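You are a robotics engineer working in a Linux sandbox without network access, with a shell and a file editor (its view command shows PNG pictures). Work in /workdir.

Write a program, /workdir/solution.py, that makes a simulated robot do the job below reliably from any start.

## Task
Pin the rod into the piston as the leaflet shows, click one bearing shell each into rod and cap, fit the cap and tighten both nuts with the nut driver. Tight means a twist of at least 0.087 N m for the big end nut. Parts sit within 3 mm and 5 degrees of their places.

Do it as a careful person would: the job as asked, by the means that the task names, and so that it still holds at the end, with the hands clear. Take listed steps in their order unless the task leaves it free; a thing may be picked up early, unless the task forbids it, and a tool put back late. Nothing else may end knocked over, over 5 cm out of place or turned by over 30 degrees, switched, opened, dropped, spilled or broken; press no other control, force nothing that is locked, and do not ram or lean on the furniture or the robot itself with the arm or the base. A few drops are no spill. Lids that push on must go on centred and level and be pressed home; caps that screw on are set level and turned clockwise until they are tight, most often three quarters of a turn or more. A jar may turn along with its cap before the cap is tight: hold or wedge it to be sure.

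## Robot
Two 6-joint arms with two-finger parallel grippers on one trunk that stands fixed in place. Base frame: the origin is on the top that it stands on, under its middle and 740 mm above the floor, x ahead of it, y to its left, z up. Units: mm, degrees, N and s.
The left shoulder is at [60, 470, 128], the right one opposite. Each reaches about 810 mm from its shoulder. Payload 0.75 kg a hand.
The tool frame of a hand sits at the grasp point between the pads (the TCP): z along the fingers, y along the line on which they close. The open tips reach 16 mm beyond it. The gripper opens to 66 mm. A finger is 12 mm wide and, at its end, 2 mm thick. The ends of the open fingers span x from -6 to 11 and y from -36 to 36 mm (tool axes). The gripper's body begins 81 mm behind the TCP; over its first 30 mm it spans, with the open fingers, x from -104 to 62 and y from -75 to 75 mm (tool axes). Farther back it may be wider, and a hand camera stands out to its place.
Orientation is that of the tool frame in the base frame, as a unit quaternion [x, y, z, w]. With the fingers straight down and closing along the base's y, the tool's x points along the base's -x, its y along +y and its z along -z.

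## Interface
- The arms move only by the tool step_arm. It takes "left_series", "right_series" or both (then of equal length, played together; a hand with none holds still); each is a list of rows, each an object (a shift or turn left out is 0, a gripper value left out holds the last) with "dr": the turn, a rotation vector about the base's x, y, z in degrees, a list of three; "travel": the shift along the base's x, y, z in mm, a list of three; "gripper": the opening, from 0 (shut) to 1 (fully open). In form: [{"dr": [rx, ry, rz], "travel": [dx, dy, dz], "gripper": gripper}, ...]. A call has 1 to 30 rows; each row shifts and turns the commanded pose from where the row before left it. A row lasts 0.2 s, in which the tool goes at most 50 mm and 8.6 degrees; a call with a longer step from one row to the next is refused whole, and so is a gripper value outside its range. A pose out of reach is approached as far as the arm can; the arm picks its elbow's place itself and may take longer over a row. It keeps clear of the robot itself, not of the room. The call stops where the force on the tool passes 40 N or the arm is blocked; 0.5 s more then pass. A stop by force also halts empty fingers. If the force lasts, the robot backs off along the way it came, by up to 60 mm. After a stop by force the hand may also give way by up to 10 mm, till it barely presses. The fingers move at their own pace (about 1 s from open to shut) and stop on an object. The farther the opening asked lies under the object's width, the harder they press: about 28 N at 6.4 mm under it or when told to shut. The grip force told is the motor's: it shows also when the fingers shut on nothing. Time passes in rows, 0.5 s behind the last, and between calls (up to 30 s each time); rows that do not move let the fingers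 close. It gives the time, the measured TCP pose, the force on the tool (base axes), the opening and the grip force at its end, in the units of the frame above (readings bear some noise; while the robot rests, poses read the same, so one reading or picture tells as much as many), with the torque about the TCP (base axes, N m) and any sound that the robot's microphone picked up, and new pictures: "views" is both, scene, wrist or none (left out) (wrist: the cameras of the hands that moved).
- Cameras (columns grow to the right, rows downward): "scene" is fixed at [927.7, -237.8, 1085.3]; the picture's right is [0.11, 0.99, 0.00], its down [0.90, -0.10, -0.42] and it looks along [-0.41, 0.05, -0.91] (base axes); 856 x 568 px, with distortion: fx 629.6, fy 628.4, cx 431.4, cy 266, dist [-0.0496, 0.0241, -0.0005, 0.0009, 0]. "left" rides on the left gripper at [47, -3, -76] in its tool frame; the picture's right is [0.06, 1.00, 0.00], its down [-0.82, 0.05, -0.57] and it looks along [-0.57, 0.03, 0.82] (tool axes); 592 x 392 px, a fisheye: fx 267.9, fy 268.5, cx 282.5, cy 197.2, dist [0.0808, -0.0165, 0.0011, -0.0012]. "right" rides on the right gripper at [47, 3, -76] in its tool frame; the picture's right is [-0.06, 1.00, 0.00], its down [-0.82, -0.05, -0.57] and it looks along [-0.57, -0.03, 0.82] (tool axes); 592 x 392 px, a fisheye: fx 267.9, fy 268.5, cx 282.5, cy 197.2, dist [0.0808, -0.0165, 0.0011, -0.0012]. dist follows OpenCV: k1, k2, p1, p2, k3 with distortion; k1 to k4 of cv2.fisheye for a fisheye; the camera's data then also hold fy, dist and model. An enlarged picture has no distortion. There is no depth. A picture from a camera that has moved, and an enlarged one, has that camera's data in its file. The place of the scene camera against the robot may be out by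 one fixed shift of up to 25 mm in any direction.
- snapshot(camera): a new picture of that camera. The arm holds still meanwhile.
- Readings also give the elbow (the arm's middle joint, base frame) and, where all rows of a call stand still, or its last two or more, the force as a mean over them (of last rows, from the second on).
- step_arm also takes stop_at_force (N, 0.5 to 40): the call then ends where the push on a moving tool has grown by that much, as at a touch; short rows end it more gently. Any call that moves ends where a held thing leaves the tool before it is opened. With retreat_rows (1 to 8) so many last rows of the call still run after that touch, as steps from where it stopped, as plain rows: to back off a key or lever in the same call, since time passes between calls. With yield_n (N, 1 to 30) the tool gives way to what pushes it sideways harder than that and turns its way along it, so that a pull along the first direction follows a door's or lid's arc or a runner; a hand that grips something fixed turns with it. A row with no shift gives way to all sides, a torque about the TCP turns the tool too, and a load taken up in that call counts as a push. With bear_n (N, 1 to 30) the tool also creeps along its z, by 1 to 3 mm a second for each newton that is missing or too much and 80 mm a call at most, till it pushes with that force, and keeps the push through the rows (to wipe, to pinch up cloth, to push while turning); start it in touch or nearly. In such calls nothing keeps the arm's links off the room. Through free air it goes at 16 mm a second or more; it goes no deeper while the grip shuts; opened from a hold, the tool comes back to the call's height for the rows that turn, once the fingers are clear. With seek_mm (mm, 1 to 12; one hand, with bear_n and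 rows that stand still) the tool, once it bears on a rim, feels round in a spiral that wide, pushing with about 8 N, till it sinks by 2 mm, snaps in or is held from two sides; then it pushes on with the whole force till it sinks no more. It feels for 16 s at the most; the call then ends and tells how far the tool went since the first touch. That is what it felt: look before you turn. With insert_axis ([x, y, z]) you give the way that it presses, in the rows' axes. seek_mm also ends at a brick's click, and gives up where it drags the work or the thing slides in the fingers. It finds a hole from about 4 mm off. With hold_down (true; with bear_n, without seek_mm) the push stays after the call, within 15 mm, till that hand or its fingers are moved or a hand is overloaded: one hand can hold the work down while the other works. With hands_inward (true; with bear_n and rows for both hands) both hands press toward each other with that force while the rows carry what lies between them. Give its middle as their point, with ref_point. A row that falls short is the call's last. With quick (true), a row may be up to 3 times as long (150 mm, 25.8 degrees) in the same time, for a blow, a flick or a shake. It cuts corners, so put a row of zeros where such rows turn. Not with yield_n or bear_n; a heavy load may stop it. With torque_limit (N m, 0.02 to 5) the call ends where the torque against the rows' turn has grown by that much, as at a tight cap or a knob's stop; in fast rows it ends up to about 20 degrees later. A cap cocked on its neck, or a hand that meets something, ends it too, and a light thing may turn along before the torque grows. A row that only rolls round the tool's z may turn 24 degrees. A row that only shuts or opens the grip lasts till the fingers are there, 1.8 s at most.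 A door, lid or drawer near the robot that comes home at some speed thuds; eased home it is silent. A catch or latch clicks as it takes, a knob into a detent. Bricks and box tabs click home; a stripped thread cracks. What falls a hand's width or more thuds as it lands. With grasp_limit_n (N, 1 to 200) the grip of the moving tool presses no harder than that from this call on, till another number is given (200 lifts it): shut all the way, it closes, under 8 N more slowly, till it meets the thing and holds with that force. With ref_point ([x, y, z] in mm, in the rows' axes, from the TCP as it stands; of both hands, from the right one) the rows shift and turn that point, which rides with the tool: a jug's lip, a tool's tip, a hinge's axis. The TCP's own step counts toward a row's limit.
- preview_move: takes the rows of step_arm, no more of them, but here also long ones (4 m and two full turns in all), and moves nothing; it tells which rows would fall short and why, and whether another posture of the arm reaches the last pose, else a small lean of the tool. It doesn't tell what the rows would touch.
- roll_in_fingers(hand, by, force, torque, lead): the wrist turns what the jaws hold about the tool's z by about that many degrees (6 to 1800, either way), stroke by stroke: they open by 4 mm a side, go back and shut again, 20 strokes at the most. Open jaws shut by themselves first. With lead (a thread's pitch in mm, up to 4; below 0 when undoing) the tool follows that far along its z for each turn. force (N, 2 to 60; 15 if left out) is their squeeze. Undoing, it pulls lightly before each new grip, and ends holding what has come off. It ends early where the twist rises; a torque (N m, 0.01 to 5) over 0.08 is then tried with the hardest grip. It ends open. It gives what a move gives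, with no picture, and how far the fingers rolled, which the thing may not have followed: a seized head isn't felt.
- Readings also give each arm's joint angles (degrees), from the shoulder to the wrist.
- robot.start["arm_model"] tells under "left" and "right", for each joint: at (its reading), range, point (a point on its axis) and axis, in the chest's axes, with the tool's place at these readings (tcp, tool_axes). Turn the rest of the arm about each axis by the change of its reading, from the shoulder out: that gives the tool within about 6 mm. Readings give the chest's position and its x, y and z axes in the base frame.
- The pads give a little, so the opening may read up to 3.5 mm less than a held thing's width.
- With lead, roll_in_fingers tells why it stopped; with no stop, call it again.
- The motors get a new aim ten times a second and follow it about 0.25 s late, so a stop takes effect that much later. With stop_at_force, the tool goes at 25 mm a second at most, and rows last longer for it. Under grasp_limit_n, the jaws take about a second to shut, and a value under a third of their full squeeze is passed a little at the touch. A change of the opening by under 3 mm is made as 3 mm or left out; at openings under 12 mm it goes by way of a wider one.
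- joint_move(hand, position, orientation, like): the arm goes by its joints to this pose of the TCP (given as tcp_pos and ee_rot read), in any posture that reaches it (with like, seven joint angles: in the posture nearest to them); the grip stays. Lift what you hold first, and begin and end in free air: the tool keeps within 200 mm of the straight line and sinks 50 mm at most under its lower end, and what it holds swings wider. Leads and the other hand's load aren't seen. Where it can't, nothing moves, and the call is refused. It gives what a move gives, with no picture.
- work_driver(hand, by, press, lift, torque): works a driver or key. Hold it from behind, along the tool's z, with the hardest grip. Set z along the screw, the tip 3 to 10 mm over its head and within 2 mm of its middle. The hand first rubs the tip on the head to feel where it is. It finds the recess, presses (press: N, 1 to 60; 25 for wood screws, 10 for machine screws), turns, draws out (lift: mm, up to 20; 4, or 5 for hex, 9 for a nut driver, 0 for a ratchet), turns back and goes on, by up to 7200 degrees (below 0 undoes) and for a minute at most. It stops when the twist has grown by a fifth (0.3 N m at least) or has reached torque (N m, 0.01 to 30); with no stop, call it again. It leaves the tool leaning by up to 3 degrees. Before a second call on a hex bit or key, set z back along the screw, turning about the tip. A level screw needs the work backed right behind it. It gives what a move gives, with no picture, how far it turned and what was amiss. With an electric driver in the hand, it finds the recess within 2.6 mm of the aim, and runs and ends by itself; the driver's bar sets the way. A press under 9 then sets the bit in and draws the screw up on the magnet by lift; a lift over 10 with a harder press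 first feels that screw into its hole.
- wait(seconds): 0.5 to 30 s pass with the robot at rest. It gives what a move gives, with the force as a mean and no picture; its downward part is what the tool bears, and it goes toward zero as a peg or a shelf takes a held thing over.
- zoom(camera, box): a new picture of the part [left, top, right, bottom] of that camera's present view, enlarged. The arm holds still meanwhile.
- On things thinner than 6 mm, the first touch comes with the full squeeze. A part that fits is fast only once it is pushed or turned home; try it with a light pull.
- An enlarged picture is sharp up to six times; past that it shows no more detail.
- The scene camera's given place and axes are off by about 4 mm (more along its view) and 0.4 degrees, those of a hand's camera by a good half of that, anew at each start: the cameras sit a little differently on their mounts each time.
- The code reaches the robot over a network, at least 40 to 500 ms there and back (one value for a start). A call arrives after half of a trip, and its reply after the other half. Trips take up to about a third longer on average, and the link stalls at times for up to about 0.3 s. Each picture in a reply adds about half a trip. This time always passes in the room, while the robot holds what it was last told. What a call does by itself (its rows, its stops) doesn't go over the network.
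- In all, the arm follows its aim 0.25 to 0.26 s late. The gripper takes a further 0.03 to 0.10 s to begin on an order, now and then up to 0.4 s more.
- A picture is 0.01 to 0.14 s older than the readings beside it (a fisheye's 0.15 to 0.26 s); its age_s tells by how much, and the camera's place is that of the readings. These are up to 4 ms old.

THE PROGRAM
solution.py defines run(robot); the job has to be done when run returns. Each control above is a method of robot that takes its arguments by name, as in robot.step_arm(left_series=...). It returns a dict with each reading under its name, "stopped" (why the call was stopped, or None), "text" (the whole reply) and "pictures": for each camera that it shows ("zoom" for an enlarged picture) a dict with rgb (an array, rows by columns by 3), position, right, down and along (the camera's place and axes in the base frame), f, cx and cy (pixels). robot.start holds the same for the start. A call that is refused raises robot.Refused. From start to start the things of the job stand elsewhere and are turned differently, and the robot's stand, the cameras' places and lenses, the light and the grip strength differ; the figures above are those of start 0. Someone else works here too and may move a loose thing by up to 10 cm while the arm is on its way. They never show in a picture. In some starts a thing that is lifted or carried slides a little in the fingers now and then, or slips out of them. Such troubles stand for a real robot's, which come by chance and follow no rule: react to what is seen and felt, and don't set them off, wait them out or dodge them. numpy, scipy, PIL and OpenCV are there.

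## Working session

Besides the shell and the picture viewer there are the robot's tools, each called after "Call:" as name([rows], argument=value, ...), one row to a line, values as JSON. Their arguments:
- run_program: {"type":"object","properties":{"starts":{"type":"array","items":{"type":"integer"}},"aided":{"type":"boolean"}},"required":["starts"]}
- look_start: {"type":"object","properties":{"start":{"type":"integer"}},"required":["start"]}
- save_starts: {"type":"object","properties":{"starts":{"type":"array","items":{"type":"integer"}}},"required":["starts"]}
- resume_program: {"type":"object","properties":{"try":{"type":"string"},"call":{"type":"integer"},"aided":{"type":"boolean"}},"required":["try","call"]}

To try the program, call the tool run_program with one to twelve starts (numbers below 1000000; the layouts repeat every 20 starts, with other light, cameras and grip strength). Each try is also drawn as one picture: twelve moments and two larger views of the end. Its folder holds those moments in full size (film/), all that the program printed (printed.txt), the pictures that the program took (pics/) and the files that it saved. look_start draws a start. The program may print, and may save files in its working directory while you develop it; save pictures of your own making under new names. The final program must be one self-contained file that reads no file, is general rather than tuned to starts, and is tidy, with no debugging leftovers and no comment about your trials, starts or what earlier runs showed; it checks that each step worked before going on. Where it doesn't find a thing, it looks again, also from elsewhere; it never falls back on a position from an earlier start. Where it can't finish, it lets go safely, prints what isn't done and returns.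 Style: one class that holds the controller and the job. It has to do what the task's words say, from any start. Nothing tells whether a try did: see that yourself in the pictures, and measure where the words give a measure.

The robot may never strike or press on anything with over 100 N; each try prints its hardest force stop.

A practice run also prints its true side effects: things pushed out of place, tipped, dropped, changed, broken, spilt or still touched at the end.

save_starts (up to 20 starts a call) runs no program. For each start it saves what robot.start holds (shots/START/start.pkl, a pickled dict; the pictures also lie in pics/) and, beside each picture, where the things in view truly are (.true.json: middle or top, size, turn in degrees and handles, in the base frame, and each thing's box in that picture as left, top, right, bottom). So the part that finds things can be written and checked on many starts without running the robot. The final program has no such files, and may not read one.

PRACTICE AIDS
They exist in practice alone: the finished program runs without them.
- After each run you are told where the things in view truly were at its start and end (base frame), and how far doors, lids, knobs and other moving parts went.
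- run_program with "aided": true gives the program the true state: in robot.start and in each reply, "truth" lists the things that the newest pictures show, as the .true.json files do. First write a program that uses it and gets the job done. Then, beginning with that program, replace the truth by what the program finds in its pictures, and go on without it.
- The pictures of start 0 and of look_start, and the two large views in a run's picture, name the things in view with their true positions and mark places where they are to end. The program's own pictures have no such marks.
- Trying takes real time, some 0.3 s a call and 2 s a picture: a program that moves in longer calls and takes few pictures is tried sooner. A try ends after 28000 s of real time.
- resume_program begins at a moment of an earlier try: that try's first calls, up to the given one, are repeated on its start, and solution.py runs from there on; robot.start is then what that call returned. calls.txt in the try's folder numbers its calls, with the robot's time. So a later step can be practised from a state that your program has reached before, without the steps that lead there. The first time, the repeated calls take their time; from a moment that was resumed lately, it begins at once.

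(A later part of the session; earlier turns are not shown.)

```bash
cd /workdir; sed -n 1,420p src/e_job.py
```

```text
# ---------------------------------------------------------------- the job

NUTS = ("nut 1", "nut 2")
PARTS = ("piston", "rod", "pin", "cap", "shell 1", "shell 2", "driver", *NUTS)
HOME_DOUBTS = {"piston": spread((0.3, 0.3, 0.1), (0.1, 0.1, 1)), "rod": spread((0.7, 0.7, 0.2), (0.4, 0.4, 1.5)),
               "pin": spread((1.5, 0.2, 0.2), (0.01, 0.2, 0.2)), "cap": spread((0.8, 0.8, 0.2), (1, 0.3, 1.5)),
               "shell 1": spread((0.8, 0.3, 0.3), (6, 1, 1)), "shell 2": spread((0.8, 0.3, 0.3), (6, 1, 1)),
               "driver": spread((0.5, 0.5, 0.1), (0.7, 0.7, 5))}
ARM_DOUBTS = {"base": spread((15, 15, 3), (0.4, 0.4, 1)), "joints": spread((1, 0.6, 0.6), (3.5, 2.2, 3.5)),
              "rest": spread(0.4, (0.17, 0.17, 0.3)), "camera": spread(2.2, 0.2)}
PARKING = {"left": np.array([-25.0, -20, 90, 0, 100, 0]), "right": np.array([25.0, -20, 90, 0, 100, 0])}
LEAST_MOVES = np.array([0.12, 0.15, 0.25, 0.45, 0.3, 0.45])
MOVE_NOISE = spread(0.45, 0.13)
FRICTION_DOUBT = np.diag([0.01, 0.04, 0.04, 0.04, 0.04, 0.04, 0.03, 0.05, 0.06, 0.04, 0.04, 0.04]) ** 2
LIMIT = 60  # what costs more than this is not tried
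TWIST_GRIP = 10  # N; on the six-sided handle this carries well over the twist that makes a nut tight
HALVES, SIXTHS = spin(2, [0, 180]), spin(2, range(0, 360, 60))
FINGERTIPS = np.array([PAD + [0, 8, 0], PAD - [0, 8, 0], PAD - 15 * Z])


class Unfinished(Exception):
    """A step could not be done."""


def hand_poses(point, tilt, heading, roll=0, depth=5):
    """Poses of the tool whose pads have the point so deep between them, for each tilt from straight down."""
    out = spin(2, heading) @ spin(1, 180 - np.asarray(tilt, float)) @ spin(2, roll) @ pose(depth * Z - PAD)
    out[..., :3, 3] += point
    return out


def grips(width, gap, points, tilts, headings, depth=3, turns=(np.eye(4),), mirror=False, avoid=None, rolls=(0, 180),
          cost=0, final=False):
    """Ways to hold a thing, in its own frame: how wide it is there, how far to open and the poses of the tool.

    Those that come near the boxes to avoid cost more. A final grip can put the thing in its place.
    """
    poses = np.array([hand_poses(*choice, depth) for choice in itertools.product(points, tilts, headings, rolls)])
    if mirror:
        poses = np.r_[poses, np.diag([1, -1, 1, 1]) @ poses @ np.diag([1, -1, 1, 1])]
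    poses = (np.reshape(turns, (-1, 1, 4, 4)) @ poses).reshape(-1, 4, 4)
    room = np.full(len(poses), 2) if avoid is None else clearance(poses, hand_body(gap), obstacles([(np.eye(4), avoid)]), 2)
    return Record(width=width, gap=gap, depth=depth, final=final, poses=poses, costs=cost + short_of(room, 2, 0.6))


def only(grip, poses, costs):
    """The same kind of grip at just these poses."""
    return Record(**dict(vars(grip), poses=poses, costs=costs))


def handling(name, boxes):
    """How a part is handled: its final grips, and the relay grips that get it from where it lies into one of those.

    A part with rests is put down in one of them in between; the others pass from hand to hand, leaning so far.
    """
    final, relay = functools.partial(grips, final=True), grips
    lean, rests, lying = 180, [], HALVES @ inv(ON_SIDE)
    if name == "piston":
        finals = [final(4.2, 12, [(-16.8, -28.3, 61.5)], (50, 52, 54, 56), [-29], 3, HALVES, True, rolls=[0])]
        relays = [*finals, relay(58, 66, [(0, -9, 56)], range(-20, 71, 10), [90], 3, HALVES, cost=1),
                  relay(18, 29, [(x, -9, 56) for x in (-20, 20)], range(0, 51, 10), [90], 3, HALVES, avoid=boxes, cost=5)]
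        rests = RESTS["piston"]
    elif name == "rod":
        finals = [final(21, 30, [(0, 0, z) for z in (-56, -63, -70, -84)], [*range(45, 81, 5), *range(90, 131, 10)],
                        (0, 180), avoid=boxes)]
        relays = [relay(20, 29, [(0, -7, -30), (0, -14, -27)], range(10, 41, 5), [90], 4, HALVES, avoid=boxes), *finals]
        lean = 10
    elif name == "pin":
        finals = [final(18, 25, [(23.5, 0, 0)], range(20, 56, 5), [180], 5.5, spin(0, range(0, 360, 30)))]
        relays = [relay(18, 25, [(x, 0, 0) for x in (0, 3)], range(5, 46, 5), [0], depth, spin(0, range(-20, 26, 5)),
                        cost=6 - depth) for depth in (6, 3)]
        relays.append(relay(56, 64, [(0, 0, 0)], range(0, 56, 5), (90, -90), 3, cost=3))
        lean = 90
    elif name == "cap":
        finals = [final(20, 30, [(0, -28.5, -12)], range(-30, 211, 5), [90], 3, HALVES, avoid=boxes)]
        relays = [*finals, relay(24, 34, [(-12, y, 2) for y in (-31, 31)], range(0, 51, 10), (90, -90), 3, lying)]
    elif name == "driver":
        turns = spin(2, range(0, 360, 30))
        finals = [final(30.5, 44, [(0, 0, 52), (0, 0, 58)], (55, 60, 65), [0], 9, turns, rolls=[0])]
        relays = [relay(30.5, gap, [(0, 0, 54), (0, 0, 84)], range(50, 131, 16), [0], depth, spin(2, range(0, 360, 15)), cost=8 - depth)
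                  for gap, depth in ((44, 8), (38, 3.5))]
        lean = 40
    elif name in NUTS:
        finals = [final(10, 18, [(0, 0, 7)], (44, 46, 48), [90], 2, SIXTHS, rolls=[0])]
        relays = [relay(10, 18, [(0, 0, 7)], range(0, 46, 5), [90], 2, SIXTHS),
                  relay(11.5, 19, [(0, 0, 5)], (40, 45, 50), [0], 0, HALVES, cost=5),
                  relay(9, 17, [(4.5, 0, 2)], range(0, 46, 5), (90, -90), 2, inv(ON_SIDE))]
        rests = RESTS["nut"]
    else:
        finals = [final(20.4, 30, [(0, -21.1, -2.5)], range(0, 76, 5), [90], 3.5, HALVES),
                  final(47, 53, [(x, 0, -2) for x in (-4, -8)], range(10, 61, 5), [0], 3.5, HALVES)]
        relays = [*finals, relay(20.4, 30, [(0, 0, -22.3)], range(130, 231, 10), [90], 6),
                  relay(2.5, 14, [(-22.3, 0, 4)], range(0, 51, 10), (90, -90), 3, spin(0, range(-60, 61, 20))[:, None] @ lying)]
        lean = 60
    return Record(finals=finals, relays=relays, lean=lean, rests=[T for T, _ in rests])


def pokes(point, way, tilts, headings):
    """Ways to press on a point of a thing with the shut fingertips, whose foremost corner then lies there."""
    out = grips(0, 0, [(0, 0, 0)], tilts, headings, -0.7)
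    corners = out.poses[:, :3, 0] * 4.9
    out.poses[:, :3, 3] += point - corners * np.sign(corners @ way)[:, None]
    return out


def slanted_poses(place, gap, angles):
    """For rows of heading, tilt, side tilt and roll, the tool's poses round a nut at a place, just clear of the ground."""
    out = spin(2, angles[:, 0]) @ spin(1, 180 - angles[:, 1]) @ spin(0, angles[:, 2]) @ spin(2, angles[:, 3])
    up = out[:, 2, :3]
    out[:, :3, 3] = place - np.einsum("nij,nj->ni", out[:, :3, :3], PAD - 1.5 * Z - 4 * up * X)
    out[:, 2, 3] = place[2] + 1.3 - (up * (PAD - np.sign(up) * [4.9, gap / 2 + 0.4, 0])).sum(1)
    return out


def skewed_poses(poses, depth, angles):
    """These poses of the tool, turned between the pads by rows of angles: about the vertical, then its own y and x."""
    out = poses @ pose(PAD - depth * Z) @ spin(1, angles[:, 1]) @ spin(0, angles[:, 2])
    out[:, :, :3] = spin(2, angles[:, 0]) @ out[:, :, :3]
    return out @ pose(depth * Z - PAD)


def clash(first, first_poses, second, second_poses):
    """How much each pair of grips on one thing gets in each other's way, also while one hand comes or goes."""
    boxes, cost = obstacles([(np.eye(4), hand_boxes(first.gap))]), 0
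    for leaving, coming, want in ((0, 0, 6), (0, 40, 10), (35, 0, 10)):
        relative = np.linalg.inv(backed(first_poses, leaving))[:, None] @ backed(second_poses, coming)
        cost += short_of(clearance(relative, hand_body(second.gap), boxes, want), want, want / 4)
    return cost.reshape(len(first_poses), -1)


def grounded(grip, rest):
    """How much each pose of a grip is hindered by the ground on which the thing lies in this rest."""
    return short_of(clearance(rest @ grip.poses, hand_body(grip.gap), obstacles([(np.eye(4), GROUND_BOXES[0])]), 3), 3, 0.8)


def between_pads(held, scale=1.0):
    """The doubt about a thing that the fingers hold at this pose."""
    C = carried(inv(pose(PAD - 4 * Z)) @ held)
    return C @ spread((0.7, 0.2, 0.7), (1.2, 2.5, 0.8)) @ C.T * scale ** 2


def in_world(doubt, T):
    """A doubt that is told in the world's axes, in those of a thing at this pose."""
    C = carried(pose(turn=turn_of(T)))
    return C @ doubt @ C.T


def backed(T, distance):
    """The pose of a tool that has backed away along its fingers."""
    return T @ pose(-distance * Z)


def screwed(angle):
    """The move of a nut that is turned clockwise by so many degrees."""
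    return pose(-angle / 360 * PITCH * Z, -angle * Z)


def eased(count):
    """About so many shares of a way, up to 1, that start and end gently."""
    share = np.linspace(0, 1, int(count) + 2)[1:]
    return share - 0.12 * np.sin(2 * np.pi * share)


def short_of(have, want, scale):
    return (np.maximum(want - have, 0) / scale) ** 2


class PistonJob:
    """Drives the two arms and builds the piston and rod."""

    def __init__(self, robot):
        self.robot = robot
        self.lenses = robot.start["pictures"]
        self.models = {"board": board_model(), "leaflet": leaflet_model(), "piston": piston_model(), "rod": rod_model(),
                       "pin": pin_model(), "cap": cap_model(), "shell 1": shell_model(), "shell 2": shell_model(),
                       "driver": driver_model(), "nut 1": nut_model(), "nut 2": nut_model()}
        self.handling = {name: handling(name, self.models[name].boxes) for name in PARTS}
        self.things = {name: Record(pose=pose(place), parent=None, shape=self.models[name].shape)
                       for name, place in {"board": (0, 0, 0), **HOMES}.items()}
        self.lost, self.clicks, self.backdrop = set(), 0, None
        doubts = {**dict.fromkeys((*PARTS, "scene camera"), spread(1, 1)), **HOME_DOUBTS,
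                  **{f"{side} {key}": doubt for side in SIDES for key, doubt in ARM_DOUBTS.items()}}
        self.slots = {name: slice(6 * k, 6 * k + 6) for k, name in enumerate(doubts)}
        self.doubt = block_diag(*doubts.values())
        self.arms = {}
        for side in SIDES:
            posture = read_posture(robot.start, side)
            self.arms[side] = Record(posture=posture, command=tool_pose(side, posture - sag(posture)), base=np.eye(4),
                                     offsets=np.zeros(6), rest=np.zeros(6), bias=np.zeros(6), play=np.zeros(6),
                                     friction_doubt=FRICTION_DOUBT, grip=None, snags=[])
            self.things[side] = Record(pose=np.eye(4), parent=None, shape=None)
            self.things[side + " camera"] = Record(pose=CAMERA_MOUNTS[side], parent=side, shape=None)
        self.take_in(robot.start)

    # ------------------------------------------------------------ what is known, and how well

    def take_in(self, reply):
        """Notes the readings of a reply, and whether the fingers still hold what they took."""
        self.clicks += "snap" in (reply.get("heard") or "")
        for side, arm in self.arms.items():
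            self.note_posture(side, read_posture(reply, side))
            arm.gap = reply[side + "_finger_gap"]
            self.things[side].shape = hand_shape(round(arm.gap))
        for side, arm in self.arms.items():
            name = self.load(side)
            if name and arm.gap < 0.45 * arm.grip.width:
                self.put(name, self.where(name), spread(1, 1))
                self.miss_thing(name, "slipped out of the fingers")
        return reply

    def check(self, holds, complaint):
        if not holds:
            raise Unfinished(complaint)

    def miss_thing(self, name, how):
        self.lost.add(name)
        raise Unfinished(f"the {name} {how}")

    def note_posture(self, side, posture):
        """What the arm's model leaves unexplained is forgotten as the arm moves on."""
        arm = self.arms[side]
        kept = np.exp(-norm((posture - arm.posture) * LEVERS) / 200)
        self.forget(side + " rest", kept, ARM_DOUBTS["rest"])
        arm.posture, arm.rest = posture, arm.rest * kept
        kept = kept ** 0.25
        arm.bias, arm.play = arm.bias * kept, arm.play * kept
        arm.friction_doubt = kept ** 2 * arm.friction_doubt + (1 - kept ** 2) * FRICTION_DOUBT
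        self.things[side].pose = self.true_pose(side, posture)

    def forget(self, name, kept, doubt):
        slot = self.slots[name]
        self.doubt[slot] *= kept
        self.doubt[:, slot] *= kept
        self.doubt[slot, slot] += (1 - kept ** 2) * doubt

    def true_pose(self, side, posture):
        arm = self.arms[side]
        return arm.base @ tool_pose(side, posture + arm.offsets) @ pose(*arm.rest.reshape(2, 3))

    def posture(self, side, T):
        """The readings at which the tool truly has this pose."""
        arm = self.arms[side]
        return posture_for(side, inv(arm.base) @ T @ inv(pose(*arm.rest.reshape(2, 3)))) - arm.offsets

    def where(self, name):
        return world_pose(self.things, name)

    def holder(self, name):
        """The hand that carries a thing, or None."""
        return next((side for side in SIDES if side in lineage(self.things, name)), None)

    def load(self, side):
        """The part that a hand's fingers hold, or None."""
        return next((name for name in PARTS if name in self.things and self.things[name].parent == side), None)

    def offset(self, name, T):
        """The shift and the turn by which a thing is off a pose, in that pose's axes."""
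        return twist_of(inv(T) @ self.where(name)).reshape(2, 3)

    def near(self, name, places, shift, turn):
        """Whether a thing is within so many mm and degrees of one of these places."""
        offsets = np.array([self.offset(name, T) for T in np.reshape(places, (-1, 4, 4))])
        return (np.linalg.norm(offsets, axis=2) < [shift, turn]).all(1).any()

    def root(self, name):
        """The part that a thing is built onto, or the thing itself."""
        return [link for link in lineage(self.things, name) if link not in SIDES][-1]

    def twist_rows(self, name):
        """How the twist of a thing or a tool depends on all that is in doubt."""
        rows = np.zeros((6, len(self.doubt)))
        if name in SIDES:
            posture = self.arms[name].posture + self.arms[name].offsets
            rows[:, self.slots[name + " base"]] = carried(tool_pose(name, posture))
            rows[:, self.slots[name + " joints"]] = jacobian(name, posture)
            name += " rest"
        rows[:, self.slots[name]] = np.eye(6)
        return rows

    def learn(self, result):
        """Takes in what a fit found out about its free things."""
        rows = np.concatenate([self.twist_rows(name) for name in result.poses])
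        prior = rows @ self.doubt @ rows.T
        gain = np.linalg.solve(prior, rows @ self.doubt).T
        self.doubt = self.doubt - gain @ (prior - result.covariance) @ gain.T
        self.doubt = (self.doubt + self.doubt.T) / 2
        step = {name: (gain @ result.twists)[slot] for name, slot in self.slots.items()}
        for name in set(step) & set(self.things):
            self.things[name].pose = self.things[name].pose @ pose(*step[name].reshape(2, 3))
        for side, arm in self.arms.items():
            arm.base = arm.base @ pose(*step[side + " base"].reshape(2, 3))
            arm.offsets, arm.rest = arm.offsets + step[side + " joints"], arm.rest + step[side + " rest"]
            self.things[side].pose = self.true_pose(side, arm.posture)

    def put(self, name, T, doubt, parent=None):
        """Notes that a thing has this pose on its parent, or in the world."""
        self.things[name] = Record(pose=T, parent=parent, shape=self.models[name].shape if name in self.models else None)
        slot = self.slots[name]
        self.doubt[slot], self.doubt[:, slot] = 0, 0
        self.doubt[slot, slot] = doubt

    def unsettle(self, name, doubt):
        """Notes that a thing may have shifted."""
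        self.doubt[self.slots[name], self.slots[name]] += doubt

    def jolt(self, shift, turn):
        """Notes that the board may have slid, which moves both arms and the scene camera in its frame."""
        rows = np.zeros((len(self.doubt), 6))
        rows[self.slots["scene camera"]] = carried(self.where("scene camera"))
        for side, arm in self.arms.items():
            rows[self.slots[side + " base"]] = carried(arm.base)
        self.doubt += rows @ spread((shift, shift, 0), (0, 0, turn)) @ rows.T

    def rattle(self, name, place, doubt, kept):
        """Notes that a thing may have shifted within its play round a place, or that place turned by half a turn."""
        T = self.things[name].pose
        place = place @ spin(2, 180 * (T[:3, 0] @ place[:3, 0] < 0))
        self.things[name].pose = place @ pose(*kept * twist_of(inv(place) @ T).reshape(2, 3))
        self.forget(name, kept, doubt)

    # ------------------------------------------------------------ looking

    def find_board(self, view):
        """Searches the whole scene picture for the board."""
        camera, before = camera_pose(view.picture), self.things.get("scene camera")
        things = {name: self.things[name] for name in ("board", *HOMES) if name == "board" or not before}
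        found = []
        for board, _ in search_plane(view.picture, camera, things["board"].shape, np.eye(4), np.arange(280, 700, 10),
                                     np.arange(-240, 241, 10), np.arange(-75, 76, 3), 3, 4):
            things["scene camera"] = Record(pose=inv(board) @ camera, parent=None, shape=None)
            C = carried(things["scene camera"].pose)
            found.append(fit([view], things, ["scene camera"], C @ spread(12, (0.4, 0.4, 2)) @ C.T + spread(1, 0.3), set(things)))
        best = max(found, key=lambda result: result.score)
        self.check(best.match["board"][0] > 0.4, "the parts board is not to be seen")
        slide = flattened(best.poses["scene camera"] @ inv(before.pose if before else camera))
        for side, arm in self.arms.items():
            arm.base = slide @ arm.base
            self.things[side].pose = self.true_pose(side, arm.posture)
        if before:
            before.pose = slide @ before.pose
        else:
            self.put("scene camera", best.poses["scene camera"], 4 * best.covariance)

    def follow_board(self):
        """Learns from the scene camera how far the board has slid."""
        view = self.view("scene")
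        self.jolt(5, 1)
        result = self.match([view], (), ("board",), 3)
        if result.share < 0.55:
            self.find_board(view)
            result = self.match([view], (), ("board",), 3)
        self.learn(result)
        self.recognise([self.view("scene", box_points(np.array([(-90, 90, -170, 170, 0, 160)]), 999))], (), least=0.5)

    def find_leaflet(self, view):
        """Finds the leaflet, which stands where the elbows pass."""
        things = {name: self.things[name] for name in ("board", "scene camera")}
        found, C, shape = [], carried(LEAFLET_LEAN), self.models["leaflet"].shape
        for T, _ in search_plane(view.picture, self.where("scene camera"), shape, LEAFLET_LEAN, np.arange(-500, -180, 8),
                                 np.arange(-300, 301, 8), np.arange(-40, 41, 2), 2, 6):
            things["leaflet"] = Record(pose=T, parent=None, shape=shape)
            found.append(fit([view], things, ["leaflet"], C @ spread((6, 6, 0.5), (0.1, 0.1, 1.5)) @ C.T, {"leaflet"}))
        T = max(found, key=lambda result: result.score).poses["leaflet"]
        self.things["leaflet"] = Record(pose=inv(self.where("scene camera")) @ T, parent="scene camera", shape=shape)

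    def nut_spots(self, view, known):
        """The places where a view shows brass, the clearest first, but not that of the known nuts."""
        camera = self.where(view.carrier)
        spots = [(score, place) for ground in (BOARD_TOP, 0) for score, place in brass_spots(view.picture, camera, ground + 5)
                 if ground_at(place) == ground]
        taken, places = [self.where(name)[:3, 3] for name in known], []
        for _, place in sorted(spots, key=lambda spot: -spot[0]):
            if all(norm(np.cross(unit(place - camera[:3, 3]), other - place)) > 22 for other in taken + places):
                places.append(place - 5 * Z)
        return places

    def spot_nuts(self, view):
        """Notes roughly where the nuts lie that are not known yet."""
        missing = [name for name in NUTS if name not in self.things]
        for name, place in zip(missing, missing and self.nut_spots(view, set(NUTS) - set(missing))):
            self.put(name, pose(place), spread((3, 3, 0.1), (0.1, 0.1, 15)))

    def find_mount(self, side, picture):
        """Learns from the hand's own fingers where its camera sits."""
        camera = side + " camera"
        things = {side: Record(pose=np.eye(4), parent=None, shape=finger_lines(self.arms[side].gap)),
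                  camera: self.things[camera]}
        slot = self.slots[camera]
        result = fit([Record(picture=picture, carrier=camera, mount=np.eye(4))], things, [camera],
                     self.doubt[slot, slot], {side}, tries=100)
        if result.match[side][0] > 0.7:
            self.learn(result)
            self.unsettle(camera, spread(0.12, 0.02))

    def pause(self):
        """Lets the arms come to rest, since pictures are older than the readings."""
        self.take_in(self.robot.wait(seconds=0.5))

    def view(self, camera, points=None):
        """A new picture of a camera, enlarged on these points of the world."""
        lens = self.lenses[camera]
        if points is None:
            picture = self.robot.snapshot(camera=camera)["pictures"][camera]
            picture = straightened(picture) if camera == "scene" else picture
        else:
            size = np.array(lens["rgb"].shape[1::-1])
            pixels = project(lens, apply(inv(self.where(camera + " camera")), points)).clip(0, size)
            half = np.maximum(np.ptp(pixels, axis=0).max() / 2 + 6, size / 12 if camera == "scene" else 55)
            half = np.minimum(half, size / 2 if camera == "scene" else 170)
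            middle = ((pixels.min(0) + pixels.max(0)) / 2).clip(half, size - half)
            box = np.r_[middle - half, middle + half].round().astype(int).tolist()
            picture = self.robot.zoom(camera=camera, box=box)["pictures"]["zoom"]
        return Record(picture=picture, carrier=camera + " camera", mount=np.eye(4))

    def body(self, name):
        return bundled(box_points(self.models[name].boxes, 9), 0.0)

    def corners(self, name):
```

```bash
cd /workdir; sed -n 420,820p src/e_job.py
```

```text
    def corners(self, name):
        return apply(self.where(name), box_points(self.models[name].boxes, 999))

    def match(self, views, names, marks, seeds):
        """Fits the named things, and the cameras to the marks; the share tells how well the worst of them shows."""
        seen = [*names, *(view.carrier for view in views)]
        free = list(dict.fromkeys(link for name in seen for link in lineage(self.things, name)))
        rows = np.concatenate([self.twist_rows(name) for name in free])
        prior, best = rows @ self.doubt @ rows.T, None
        for seed in range(seeds):
            result = fit(views, self.things, free, prior, {*names, *marks}, seed)
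            best = result if best is None or result.score > best.score else best
            met = np.array([best.match.get(name, (0, 0)) for name in names or marks])
            best.share = met[:, 0].min() if names else met[:, 1].sum() / max(sum(met[:, 1] / met[:, 0].clip(0.01)), 1)
            if best.share > 0.75:
                break
        return best

    def recognise(self, views, names, marks=("board",), least=0.6):
        """Learns from the views if the named things all show as they should; returns those that do not."""
        for name in set(map(self.root, names)):
            self.unsettle(name, spread(0.06, 0.06))
        result = self.match(views, names, marks, 6)
        if result.share > least:
            self.learn(result)
        return [name for name in names if result.match.get(name, (0, 0))[0] <= least]

    def rediscover(self, views, name, poses, doubt, parent=None, least=0.66):
        """Tries these poses for a thing, and takes the best if it shows as it should."""
        things, known, found = dict(self.things), self.doubt.copy(), []
        for T in poses:
            self.put(name, T, doubt(T), parent)
            found.append((self.match(views, [name], ("board",), 1), T))
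        found = [(result, T) for result, T in found if result.share > least and result.match[name][1] > 30]
        if found:
            result, T = max(found, key=lambda pair: pair[0].share * np.sqrt(pair[0].match[name][1]))
            self.put(name, T, doubt(T), parent)
            self.learn(result)
            self.unsettle(name, doubt(T) / 4)
        else:
            self.things, self.doubt = things, known
        return bool(found)

    def find_in_hand(self, name):
        """Looks for a thing that has slid or turned between the pads."""
        side, held = self.things[name].parent, self.things[name].pose
        view = self.view(side, apply(self.things[side].pose, box_points(np.array([(-45, 45, -35, 35, -15, 45)]), 99)))
        plane, slides = pose(PAD - 4 * Z, (90, 0, 0)), np.arange(-20, 21, 1.0)
        found = search_plane(view.picture, inv(plane) @ self.things[side + " camera"].pose, self.models[name].shape,
                             inv(plane) @ held, slides, slides, np.arange(-60, 61, 3), 2, 12,
                             [(self.things[side].shape, inv(plane))])
        return self.rediscover([view], name, [held] + [plane @ T for T, _ in found], lambda T: between_pads(T, 2), side)

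    def look(self, cameras, names, points=None, marks=("board",), turns=()):
        """Takes enlarged pictures of the named things and learns where they are; tells whether they were there.

        The first of them may also have turned about its z by one of the turns.
        """
        self.pause()
        points = np.concatenate([self.corners(name) for name in names]) if points is None else points
        views = [self.view(camera, points) for camera in cameras]
        self.find_turn(views, names, marks, turns)
        astray = self.recognise(views, names, marks)
        if not astray:
            return True
        camera = views[0].carrier
        expected = {name: inv(self.where(camera)) @ self.where(name) for name in names}
        self.follow_board()
        for name in set(map(self.root, astray)):
            if self.things[name].parent in SIDES:
                self.find_in_hand(name)
            else:
                self.unsettle(name, spread(1.2, 1.5))
        for name, T in expected.items():
            self.check(self.near(name, self.where(camera) @ T, 12, 12), f"the {name} has moved")
        self.find_turn(views, names, marks, turns)
        return not self.recognise(views, names, marks)

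    def find_turn(self, views, names, marks, turns):
        """Gives the first of the named things that one of the turns about its z which suits the views best."""
        thing, scores = self.things[names[0]], {}
        T = thing.pose
        for turn in turns:
            thing.pose = T @ spin(2, turn)
            scores[turn] = self.match(views, names, marks, 1).score
        thing.pose = T @ spin(2, max(scores, key=scores.get, default=0))

    def search(self, view, name, place, reach):
        """Looks in a view for a part that rests on the board or the table within reach of a place."""
        camera, shape, step = self.where(view.carrier), self.models[name].shape, reach / 22
        xs, ys = place[:2, None] + np.arange(-22, 23) * step
        tolerance = int(np.clip(round(0.5 * step * view.picture["f"] / norm(camera[:3, 3] - place)), 1, 6))
        last, found = self.where(name) if name in self.things else np.eye(4), []
        for ground in {ground_at((x, y)) for x in xs[::11] for y in ys[::11]}:
            for rest, period in RESTS[name.split()[0]]:
                size = np.linalg.norm(apply(rest, shape.points)[:, :2], axis=1).max()
                yaws = np.arange(-period / 2, period / 2, np.clip(np.degrees(step / size), 3, 10))
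                yaws += turn_of(flattened(last @ inv(rest)))[2]
                found += [(score, T) for T, score in search_plane(view.picture, camera, shape, pose(ground * Z) @ rest, xs, ys, yaws, tolerance, 4)
                          if ground_at(apply(T @ inv(rest), 0 * Z)) == ground]
        poses = [T for _, T in sorted(found, key=lambda pair: -pair[0])[:10]]
        flat = spread((step + 0.7, step + 0.7, 0.2), (0.3, 0.3, 5))
        return (self.rediscover([view], name, poses, functools.partial(in_world, flat), least=0.7)
                or name not in NUTS and bool(poses) and self.search_leaning(view, name, poses[:4]))

    def search_leaning(self, view, name, poses):
        """Looks for a part that leans on something, and shows in a view much as it would at one of these poses."""
        eye, corners, guesses = self.where(view.carrier)[:3, 3], box_points(self.models[name].boxes, 999), []
        for T, turn in itertools.product(poses, [0 * X, *spin(2, range(0, 360, 60))[:, :3, 0] * 16]):
            middle = apply(T, corners.mean(0))
            leaning = pose(middle, turn) @ pose(-middle) @ T
            rise = apply(T, corners)[:, 2].min() - apply(leaning, corners)[:, 2].min()
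            guesses.append(pose((eye - middle) * rise / (eye - middle)[2]) @ leaning)
        doubt = functools.partial(in_world, spread(5, 7))
        if not self.rediscover([view], name, guesses, doubt):
            return False
        T = self.where(name)
        ray = unit(eye - T[:3, 3])
        views = [view, self.view("scene", np.r_[self.corners(name) - 20 * ray, self.corners(name) + 20 * ray])]
        return self.rediscover(views, name, [pose(shift * ray) @ T for shift in (0, -8, 8, 16)], doubt, least=0.7)

    # ------------------------------------------------------------ moving

    def play(self, side, commands, gaps=(), **options):
        """Sends commanded postures as rows, some with a new gap; returns the last reply, early if a call was stopped."""
        arm, rows, gaps = self.arms[side], [], dict(gaps)
        for k, T in enumerate(tool_pose(side, np.array(commands))):
            travel, turn = T[:3, 3] - arm.command[:3, 3], turn_of(T @ inv(arm.command))
            count = int(max(norm(travel) / 48, norm(turn) / 8.3) / (3 if options.get("quick") else 1)) + 1
            travel, turn = np.round(travel / count, 1), np.round(turn / count, 2)
            still = norm(travel) < 0.15 and norm(turn) < 0.025
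            rows += [{} if still else {"travel": travel.tolist(), "dr": turn.tolist()} for _ in range(count)]
            if gaps.get(k) is not None:
                rows[-count]["gripper"] = float(np.clip(gaps[k] / 66, 0, 1))
            if not still:
                arm.command = pose(arm.command[:3, 3] + count * travel, turn_of(pose(turn=count * turn) @ arm.command))
        for part in np.array_split(rows, -(-len(rows) // 30)):
            reply = self.take_in(self.robot.step_arm(**{side + "_series": list(part)}, **options))
            if reply["stopped"]:
                arm.command = tool_pose(side, arm.posture)
                break
        return reply

    def holding(self, side, posture):
        """The command that just holds the arm and its load in a posture."""
        command = posture - sag(posture) + self.arms[side].bias
        for name, (weight, height) in LOADS.items():
            if self.holder(name) == side:
                middle = apply(inv(self.things[side].pose) @ self.where(name), height * Z)
                command += give(side, posture, weight * tool_pose(side, posture)[2, :3], middle)
        return command

    def commands(self, side, way):
        """The commands that bring the joints to these postures in turn, in spite of their sag and friction."""
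        arm = self.arms[side]
        moves = np.diff(np.r_[[arm.posture], way], axis=0)
        rest = np.array([self.holding(side, posture) for posture in way])
        return rest + np.sign(moves) * (slack(way, moves) + arm.play)

    def adapt(self, side, aim, moves):
        """Learns about sag and friction from how near a move through free air came to its aim."""
        arm, back = self.arms[side], np.linalg.inv(jacobian(side, aim))
        noise = back @ MOVE_NOISE @ back.T + np.diag(np.where(np.abs(moves) > 0.5 * LEAST_MOVES, 0.02, 0.15) ** 2)
        rows = np.c_[np.eye(6), np.diag(np.sign(moves))]
        gain = np.linalg.solve(rows @ arm.friction_doubt @ rows.T + noise, rows @ arm.friction_doubt).T
        step = gain @ (aim - arm.posture).clip(-1, 1)
        arm.bias, arm.play = arm.bias + step[:6], arm.play + step[6:]
        arm.friction_doubt = arm.friction_doubt - gain @ rows @ arm.friction_doubt + 0.03 * FRICTION_DOUBT

    def follow(self, side, corners, step, **options):
        """Goes through these postures at about step mm a row, easing in and out."""
        corners = np.array([self.arms[side].posture, *corners])
        lengths = np.r_[0, np.cumsum(np.linalg.norm(np.diff(corners, axis=0) * LEVERS, axis=1))]
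        share = eased(lengths[-1] / step * 1.3)
        way = np.array([np.interp(share * lengths[-1], lengths, joint) for joint in corners.T]).T
        return self.play(side, self.commands(side, way), **options)

    def command(self, side, posture):
        """Gives the joints a new command close to the last; this is more exact than rows are."""
        arm, T = self.arms[side], tool_pose(side, posture)
        if joint_room(posture, JOINT_ENDS) > 0:
            try:
                like = np.insert(posture * JOINT_SIGNS[side], 2, 0).tolist()
                reply = self.take_in(self.robot.joint_move(hand=side, position=T[:3, 3].tolist(), like=like,
                                                           orientation=Rotation.from_matrix(T[:3, :3]).as_quat().tolist()))
                arm.command = tool_pose(side, arm.posture) if reply["stopped"] else T
                return reply
            except self.robot.Refused:
                pass
        return self.play(side, np.linspace(posture_for(side, arm.command), posture, 3)[1:], yield_n=30)

    def move(self, side, goal, push=None):
        """A short, straight move of the tool to a pose, through free air or with a push (N) on what it meets."""
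        now, aim = self.arms[side].posture, self.posture(side, goal)
        aim[3::2] = np.clip(now + (aim - now + 180) % 360 - 180, *JOINT_ENDS.T)[3::2]
        self.check(np.abs(aim - now).max() < 50, f"the {side} arm would have to swing round")
        lead = 0 if push is None else give(side, aim, push @ goal[:3, :3])
        reply = self.command(side, self.commands(side, aim[None])[0] + lead)
        if push is None:
            self.check(not reply["stopped"], f"the {side} hand met something")
            self.adapt(side, aim, aim - now)
        return reply

    def glide(self, side, goal, step=12, push=None):
        """Goes straight to a pose in short moves, which keep closer to the line than a long one does."""
        start = self.things[side].pose
        twist = twist_of(inv(start) @ goal).reshape(2, 3)
        count = int(norm(twist[0]) / step) + 1
        for k in range(count):
            self.move(side, start @ pose(*twist * (k + 1) / count), push)

    def shove(self, side, goal, way, force, most, step=2.5):
        """Pushes on along a way to a pose, harder while that sticks; returns how far the tool stayed behind."""
        def behind():
            return (goal - self.things[side].pose)[:3, 3] @ way

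        while behind() > 0.8 and force <= most:
            rest = max(behind() - step, 0)
            self.move(side, pose(-rest * way) @ goal, force * way)
            force = max(force + np.clip(0.7 * (behind() - rest), -1, 2), 0)
        return behind()

    def widest_arc(self, sides, centre, tools, gap, without):
        """The longest clockwise stroke round the z of a centre: the hand, its first pose on the centre and the angle."""
        turns, arcs = spin(2, np.arange(0, -360, -5)), []
        for side, T in itertools.product(sides, tools):
            poses = centre @ turns @ T
            cost, postures = self.strain(side, poses, gap, without), self.posture(side, poses)
            good = (cost < 3.5) & (np.abs(postures - np.roll(postures, 1, 0)).max(1) < 25)
            for k in np.nonzero(good)[0]:
                count = int(np.cumprod(np.roll(good, -k)[:25]).sum())
                arcs.append((count - np.roll(cost, -k)[:count].mean(), side, turns[k] @ T, 5.0 * (count - 1)))
        self.check(arcs, "no hand has room to turn there")
        return max(arcs, key=lambda arc: arc[0])[1:]

    def orbit(self, side, centre, T, angle, step):
        """The postures in which the tool swings clockwise round a stud, from its pose T on that, following the thread."""
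        turns = eased(abs(angle) / step) * angle
        return self.posture(side, np.array([centre @ screwed(turn) @ T for turn in turns]))

    def stroke(self, side, centre, T, angle, force, wide):
        """Shuts the fingers, swings them round a stud, opens them and swings back; returns their gap while shut."""
        way = self.orbit(side, centre, T, angle, 17)
        way = np.r_[way, way[-2::-1], [self.posture(side, centre @ T)]]
        out, back = np.split(self.commands(side, way), 2)
        arm = self.arms[side]
        stopped = self.play(side, [posture_for(side, arm.command), *out], {0: 20}, quick=True, grasp_limit_n=force)["stopped"]
        gap = arm.gap
        if stopped:
            self.bear(side)
        self.play(side, [posture_for(side, arm.command), *back], {0: wide}, quick=True, grasp_limit_n=200)
        return gap

    def bear(self, side, push=0 * Z, point=PAD):
        """Lets the arm rest where it is, or push from there with a point of the tool."""
        arm = self.arms[side]
        lead = give(side, arm.posture, push @ self.things[side].pose[:3, :3], point)
        return self.command(side, self.holding(side, arm.posture) + lead)

    def miss(self, side, goal, points):
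        """How far these points of the tool are, in the world, from where they are at the goal."""
        return apply(self.things[side].pose, points) - apply(goal, points)

    def settle(self, side, goal, way, tolerance=0.5, points=FINGERTIPS, tries=5):
        """Comes to a pose along a way, again and again till the points lie close to their places across that way."""
        arm, way = self.arms[side], unit(way)
        for attempt in range(tries):
            aim = self.posture(side, goal)
            moves = aim - self.posture(side, pose(-3 * way) @ goal)
            moves = np.where(moves < 0, -1, 1) * np.maximum(np.abs(moves), LEAST_MOVES)
            if attempt or (goal - self.things[side].pose)[:3, 3] @ way < 5:
                self.move(side, self.true_pose(side, aim - moves))
            self.move(side, goal)
            miss = self.miss(side, goal, points)
            miss = np.linalg.norm(miss - 0.6 * np.outer(miss @ way, way), axis=1).max()
            if miss < tolerance * (1 + 0.12 * attempt):
                break
        return miss

    def fingers(self, side, gap):
        """Opens or shuts the fingers; returns their gap."""
        self.take_in(self.robot.step_arm(**{side + "_series": [{"gripper": float(np.clip(gap / 66, 0, 1))}]},
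                                         grasp_limit_n=200))
        return self.arms[side].gap

    # ------------------------------------------------------------ keeping clear

    def surroundings(self, side, without=()):
        """The boxes that this arm has to keep out of."""
        other, base = OTHER[side], self.arms[side].base
        placed = [(self.where(name), self.models[name].boxes) for name in self.things if name in self.models
                  and self.holder(name) != side and not set(without) & set(lineage(self.things, name))]
        placed += [(base, ROOM_BOXES), (base @ pose(SHOULDERS[other]), FOOT_BOXES)]
        if "ground" not in without:
            placed.append((np.eye(4), GROUND_BOXES))
        if other not in without:
            placed += self.arm_boxes(other, self.arms[other].posture)
        return obstacles(placed)

    def arm_boxes(self, side, posture):
        arm = self.arms[side]
        placed = [(arm.base @ T, boxes) for T, boxes in zip(links(side, posture + arm.offsets), ARM_BOXES)]
        return placed + [(self.true_pose(side, posture), hand_boxes(arm.gap))]

    def travel(self, side, goal, gap=None, margin=20):
        """Goes to a pose or a posture through free air; the fingers change their gap as it sets out."""
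        arm, boxes = self.arms[side], self.surroundings(side)
        bodies = [(np.eye(4), hand_body(round(arm.gap)), 0 if gap is None else 0.2)]
        bodies += [] if gap is None else [(np.eye(4), hand_body(round(gap)), 0)]
        bodies += [(inv(self.things[side].pose) @ self.where(name), self.body(name), 0)
                   for name in PARTS if name in self.things and self.holder(name) == side]

        def level(postures):
            """The piston hangs by the rim of its skirt, so it has to stay upright."""
            if self.load(side) != "piston" or not arm.grip.final:
                return postures
            held = self.things["piston"].pose
            return self.posture(side, flattened(self.true_pose(side, postures) @ held, 1) @ inv(held))

        def room(postures):
            postures = level(postures)
            tools, gone = self.true_pose(side, postures), np.linalg.norm((postures - arm.posture) * LEVERS, axis=1)
            return np.min([clearance(tools @ T, body, boxes, margin + 1) + fading * gone for T, body, fading in bodies]
                          + [arm_clearance(side, postures + arm.offsets, arm.base, boxes, margin + 1),
                             15 * joint_room(postures, JOINT_ENDS)], 0)

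        goal = goal if goal.ndim == 1 else self.posture(side, goal)
        path = room(goal[None])[0] > 0.5 and (plan_path(arm.posture, goal, room, margin)
                                              or plan_path(arm.posture, goal, room, margin / 3))
        arm.snags += [goal] * (0 if path else 10)
        self.check(path, f"there is no free way for the {side} arm")
        way = level(np.concatenate([between(a, b, 14) for a, b in zip(path, path[1:])]))
        stopped = self.follow(side, way, 30 if self.load(side) else 45, gaps={0: gap})["stopped"]
        self.check(not stopped and norm((arm.posture - goal) * LEVERS) < 40, f"the {side} arm did not get to its goal")
        if self.load(side):
            self.unsettle(self.load(side), in_world(spread((0.2, 0.2, 1.2), 0.3), self.where(self.load(side))))

    def park(self, side):
        if norm(self.arms[side].posture - PARKING[side]) > 5:
            self.travel(side, PARKING[side], margin=30)

    def strain(self, side, poses, gap, without=(), want=3, limit=LIMIT, ends=JOINT_RANGE):
        """How awkward each pose of the tool is: near the end of a joint's range, near something, or where it failed before."""
        arm, boxes = self.arms[side], self.surroundings(side, (OTHER[side], *without))
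        postures = self.posture(side, poses)
        room = joint_room(postures, ends)
        cost = short_of(room, 30, 30) + short_of(room, 9, 5) + short_of(room, 1, 0.15) + short_of(poses[:, 2, 0], 0, 1)
        for snag in arm.snags:
            cost += 3 * (np.linalg.norm((postures - snag) * LEVERS, axis=1) < 40)
        near = cost < limit
        if near.any():
            cost[near] += short_of(clearance(poses[near], hand_body(gap), boxes, want), want, want / 3.75)
            near = cost < limit
        if near.any():
            room = arm_clearance(side, postures[near] + arm.offsets, arm.base, boxes, 18)
            cost[near] += short_of(room, 18, 6) + short_of(room, 3, 0.5)
        return cost

    def viewpoint(self, side, spot, distance, swing=0, roll=0):
        """A pose from which a hand's camera sees a spot, and how awkward or hidden it is."""
        dice, out = np.random.default_rng(1), spot - apply(self.arms[side].base, SHOULDERS[side])
        heading = np.degrees(np.arctan2(out[1], out[0])) + swing + dice.normal(0, 12, 200)
        poses = hand_poses(spot, dice.uniform(15, 60, 200), heading, roll) @ pose((distance / 3, 0, -distance))
        boxes, ahead = self.surroundings(side), apply(inv(poses[0]), spot)
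        cost = self.strain(side, poses, 66) + short_of(clearance(poses, hand_body(66), boxes, 45), 45, 8)
        sight = np.linspace(CAMERA_MOUNTS[side][:3, 3], ahead, 32)
        for short in (15, 50):
            cost += 8 * (clearance(poses, bundled(sight[np.linalg.norm(sight - ahead, axis=1) > short], 6.0), boxes, 1) < 0)
        return poses[cost.argmin()], cost.min()

    def look_over(self, spot, distance):
        """Brings a free hand's camera to where it sees a spot; returns the hand, or None if neither gets there."""
        choices = [(*self.viewpoint(side, spot, distance, swing, roll), side)
                   for side in SIDES if not self.load(side) for swing in (0, -40, 40) for roll in (0, -100, 100)]
        T, cost, side = min(choices, key=lambda choice: choice[1])
        if cost < 45:
            self.park(OTHER[side])
            self.travel(side, T, gap=66, margin=30)
            self.orient(side)
            return side

    def orient(self, side):
        """Learns from a wide view of the board where a hand truly is; returns that view."""
        self.pause()
        view = self.view(side)
        self.unsettle(side + " rest", 3 * ARM_DOUBTS["rest"])
        self.recognise([view], (), ("board", *(name for name in set(HOMES) - self.lost if self.at_home(name))))
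        return view

    def at_home(self, name):
        return name in HOMES and norm(self.where(name)[:3, 3] - HOMES[name]) < 8

    def calibrate(self, side):
        """Learns how the arm's readings are off, from a few views of the board."""
        spot = np.array([-20, 60 if side == "left" else -60, 70])
        for distance, swing, roll in ((230, 0, 0), (200, 35, 30), (170, -35, -30), (150, 0, 0)):
            self.travel(side, self.viewpoint(side, spot, distance, swing, roll)[0], margin=35)
            self.spot_nuts(self.orient(side))
        self.park(side)
```

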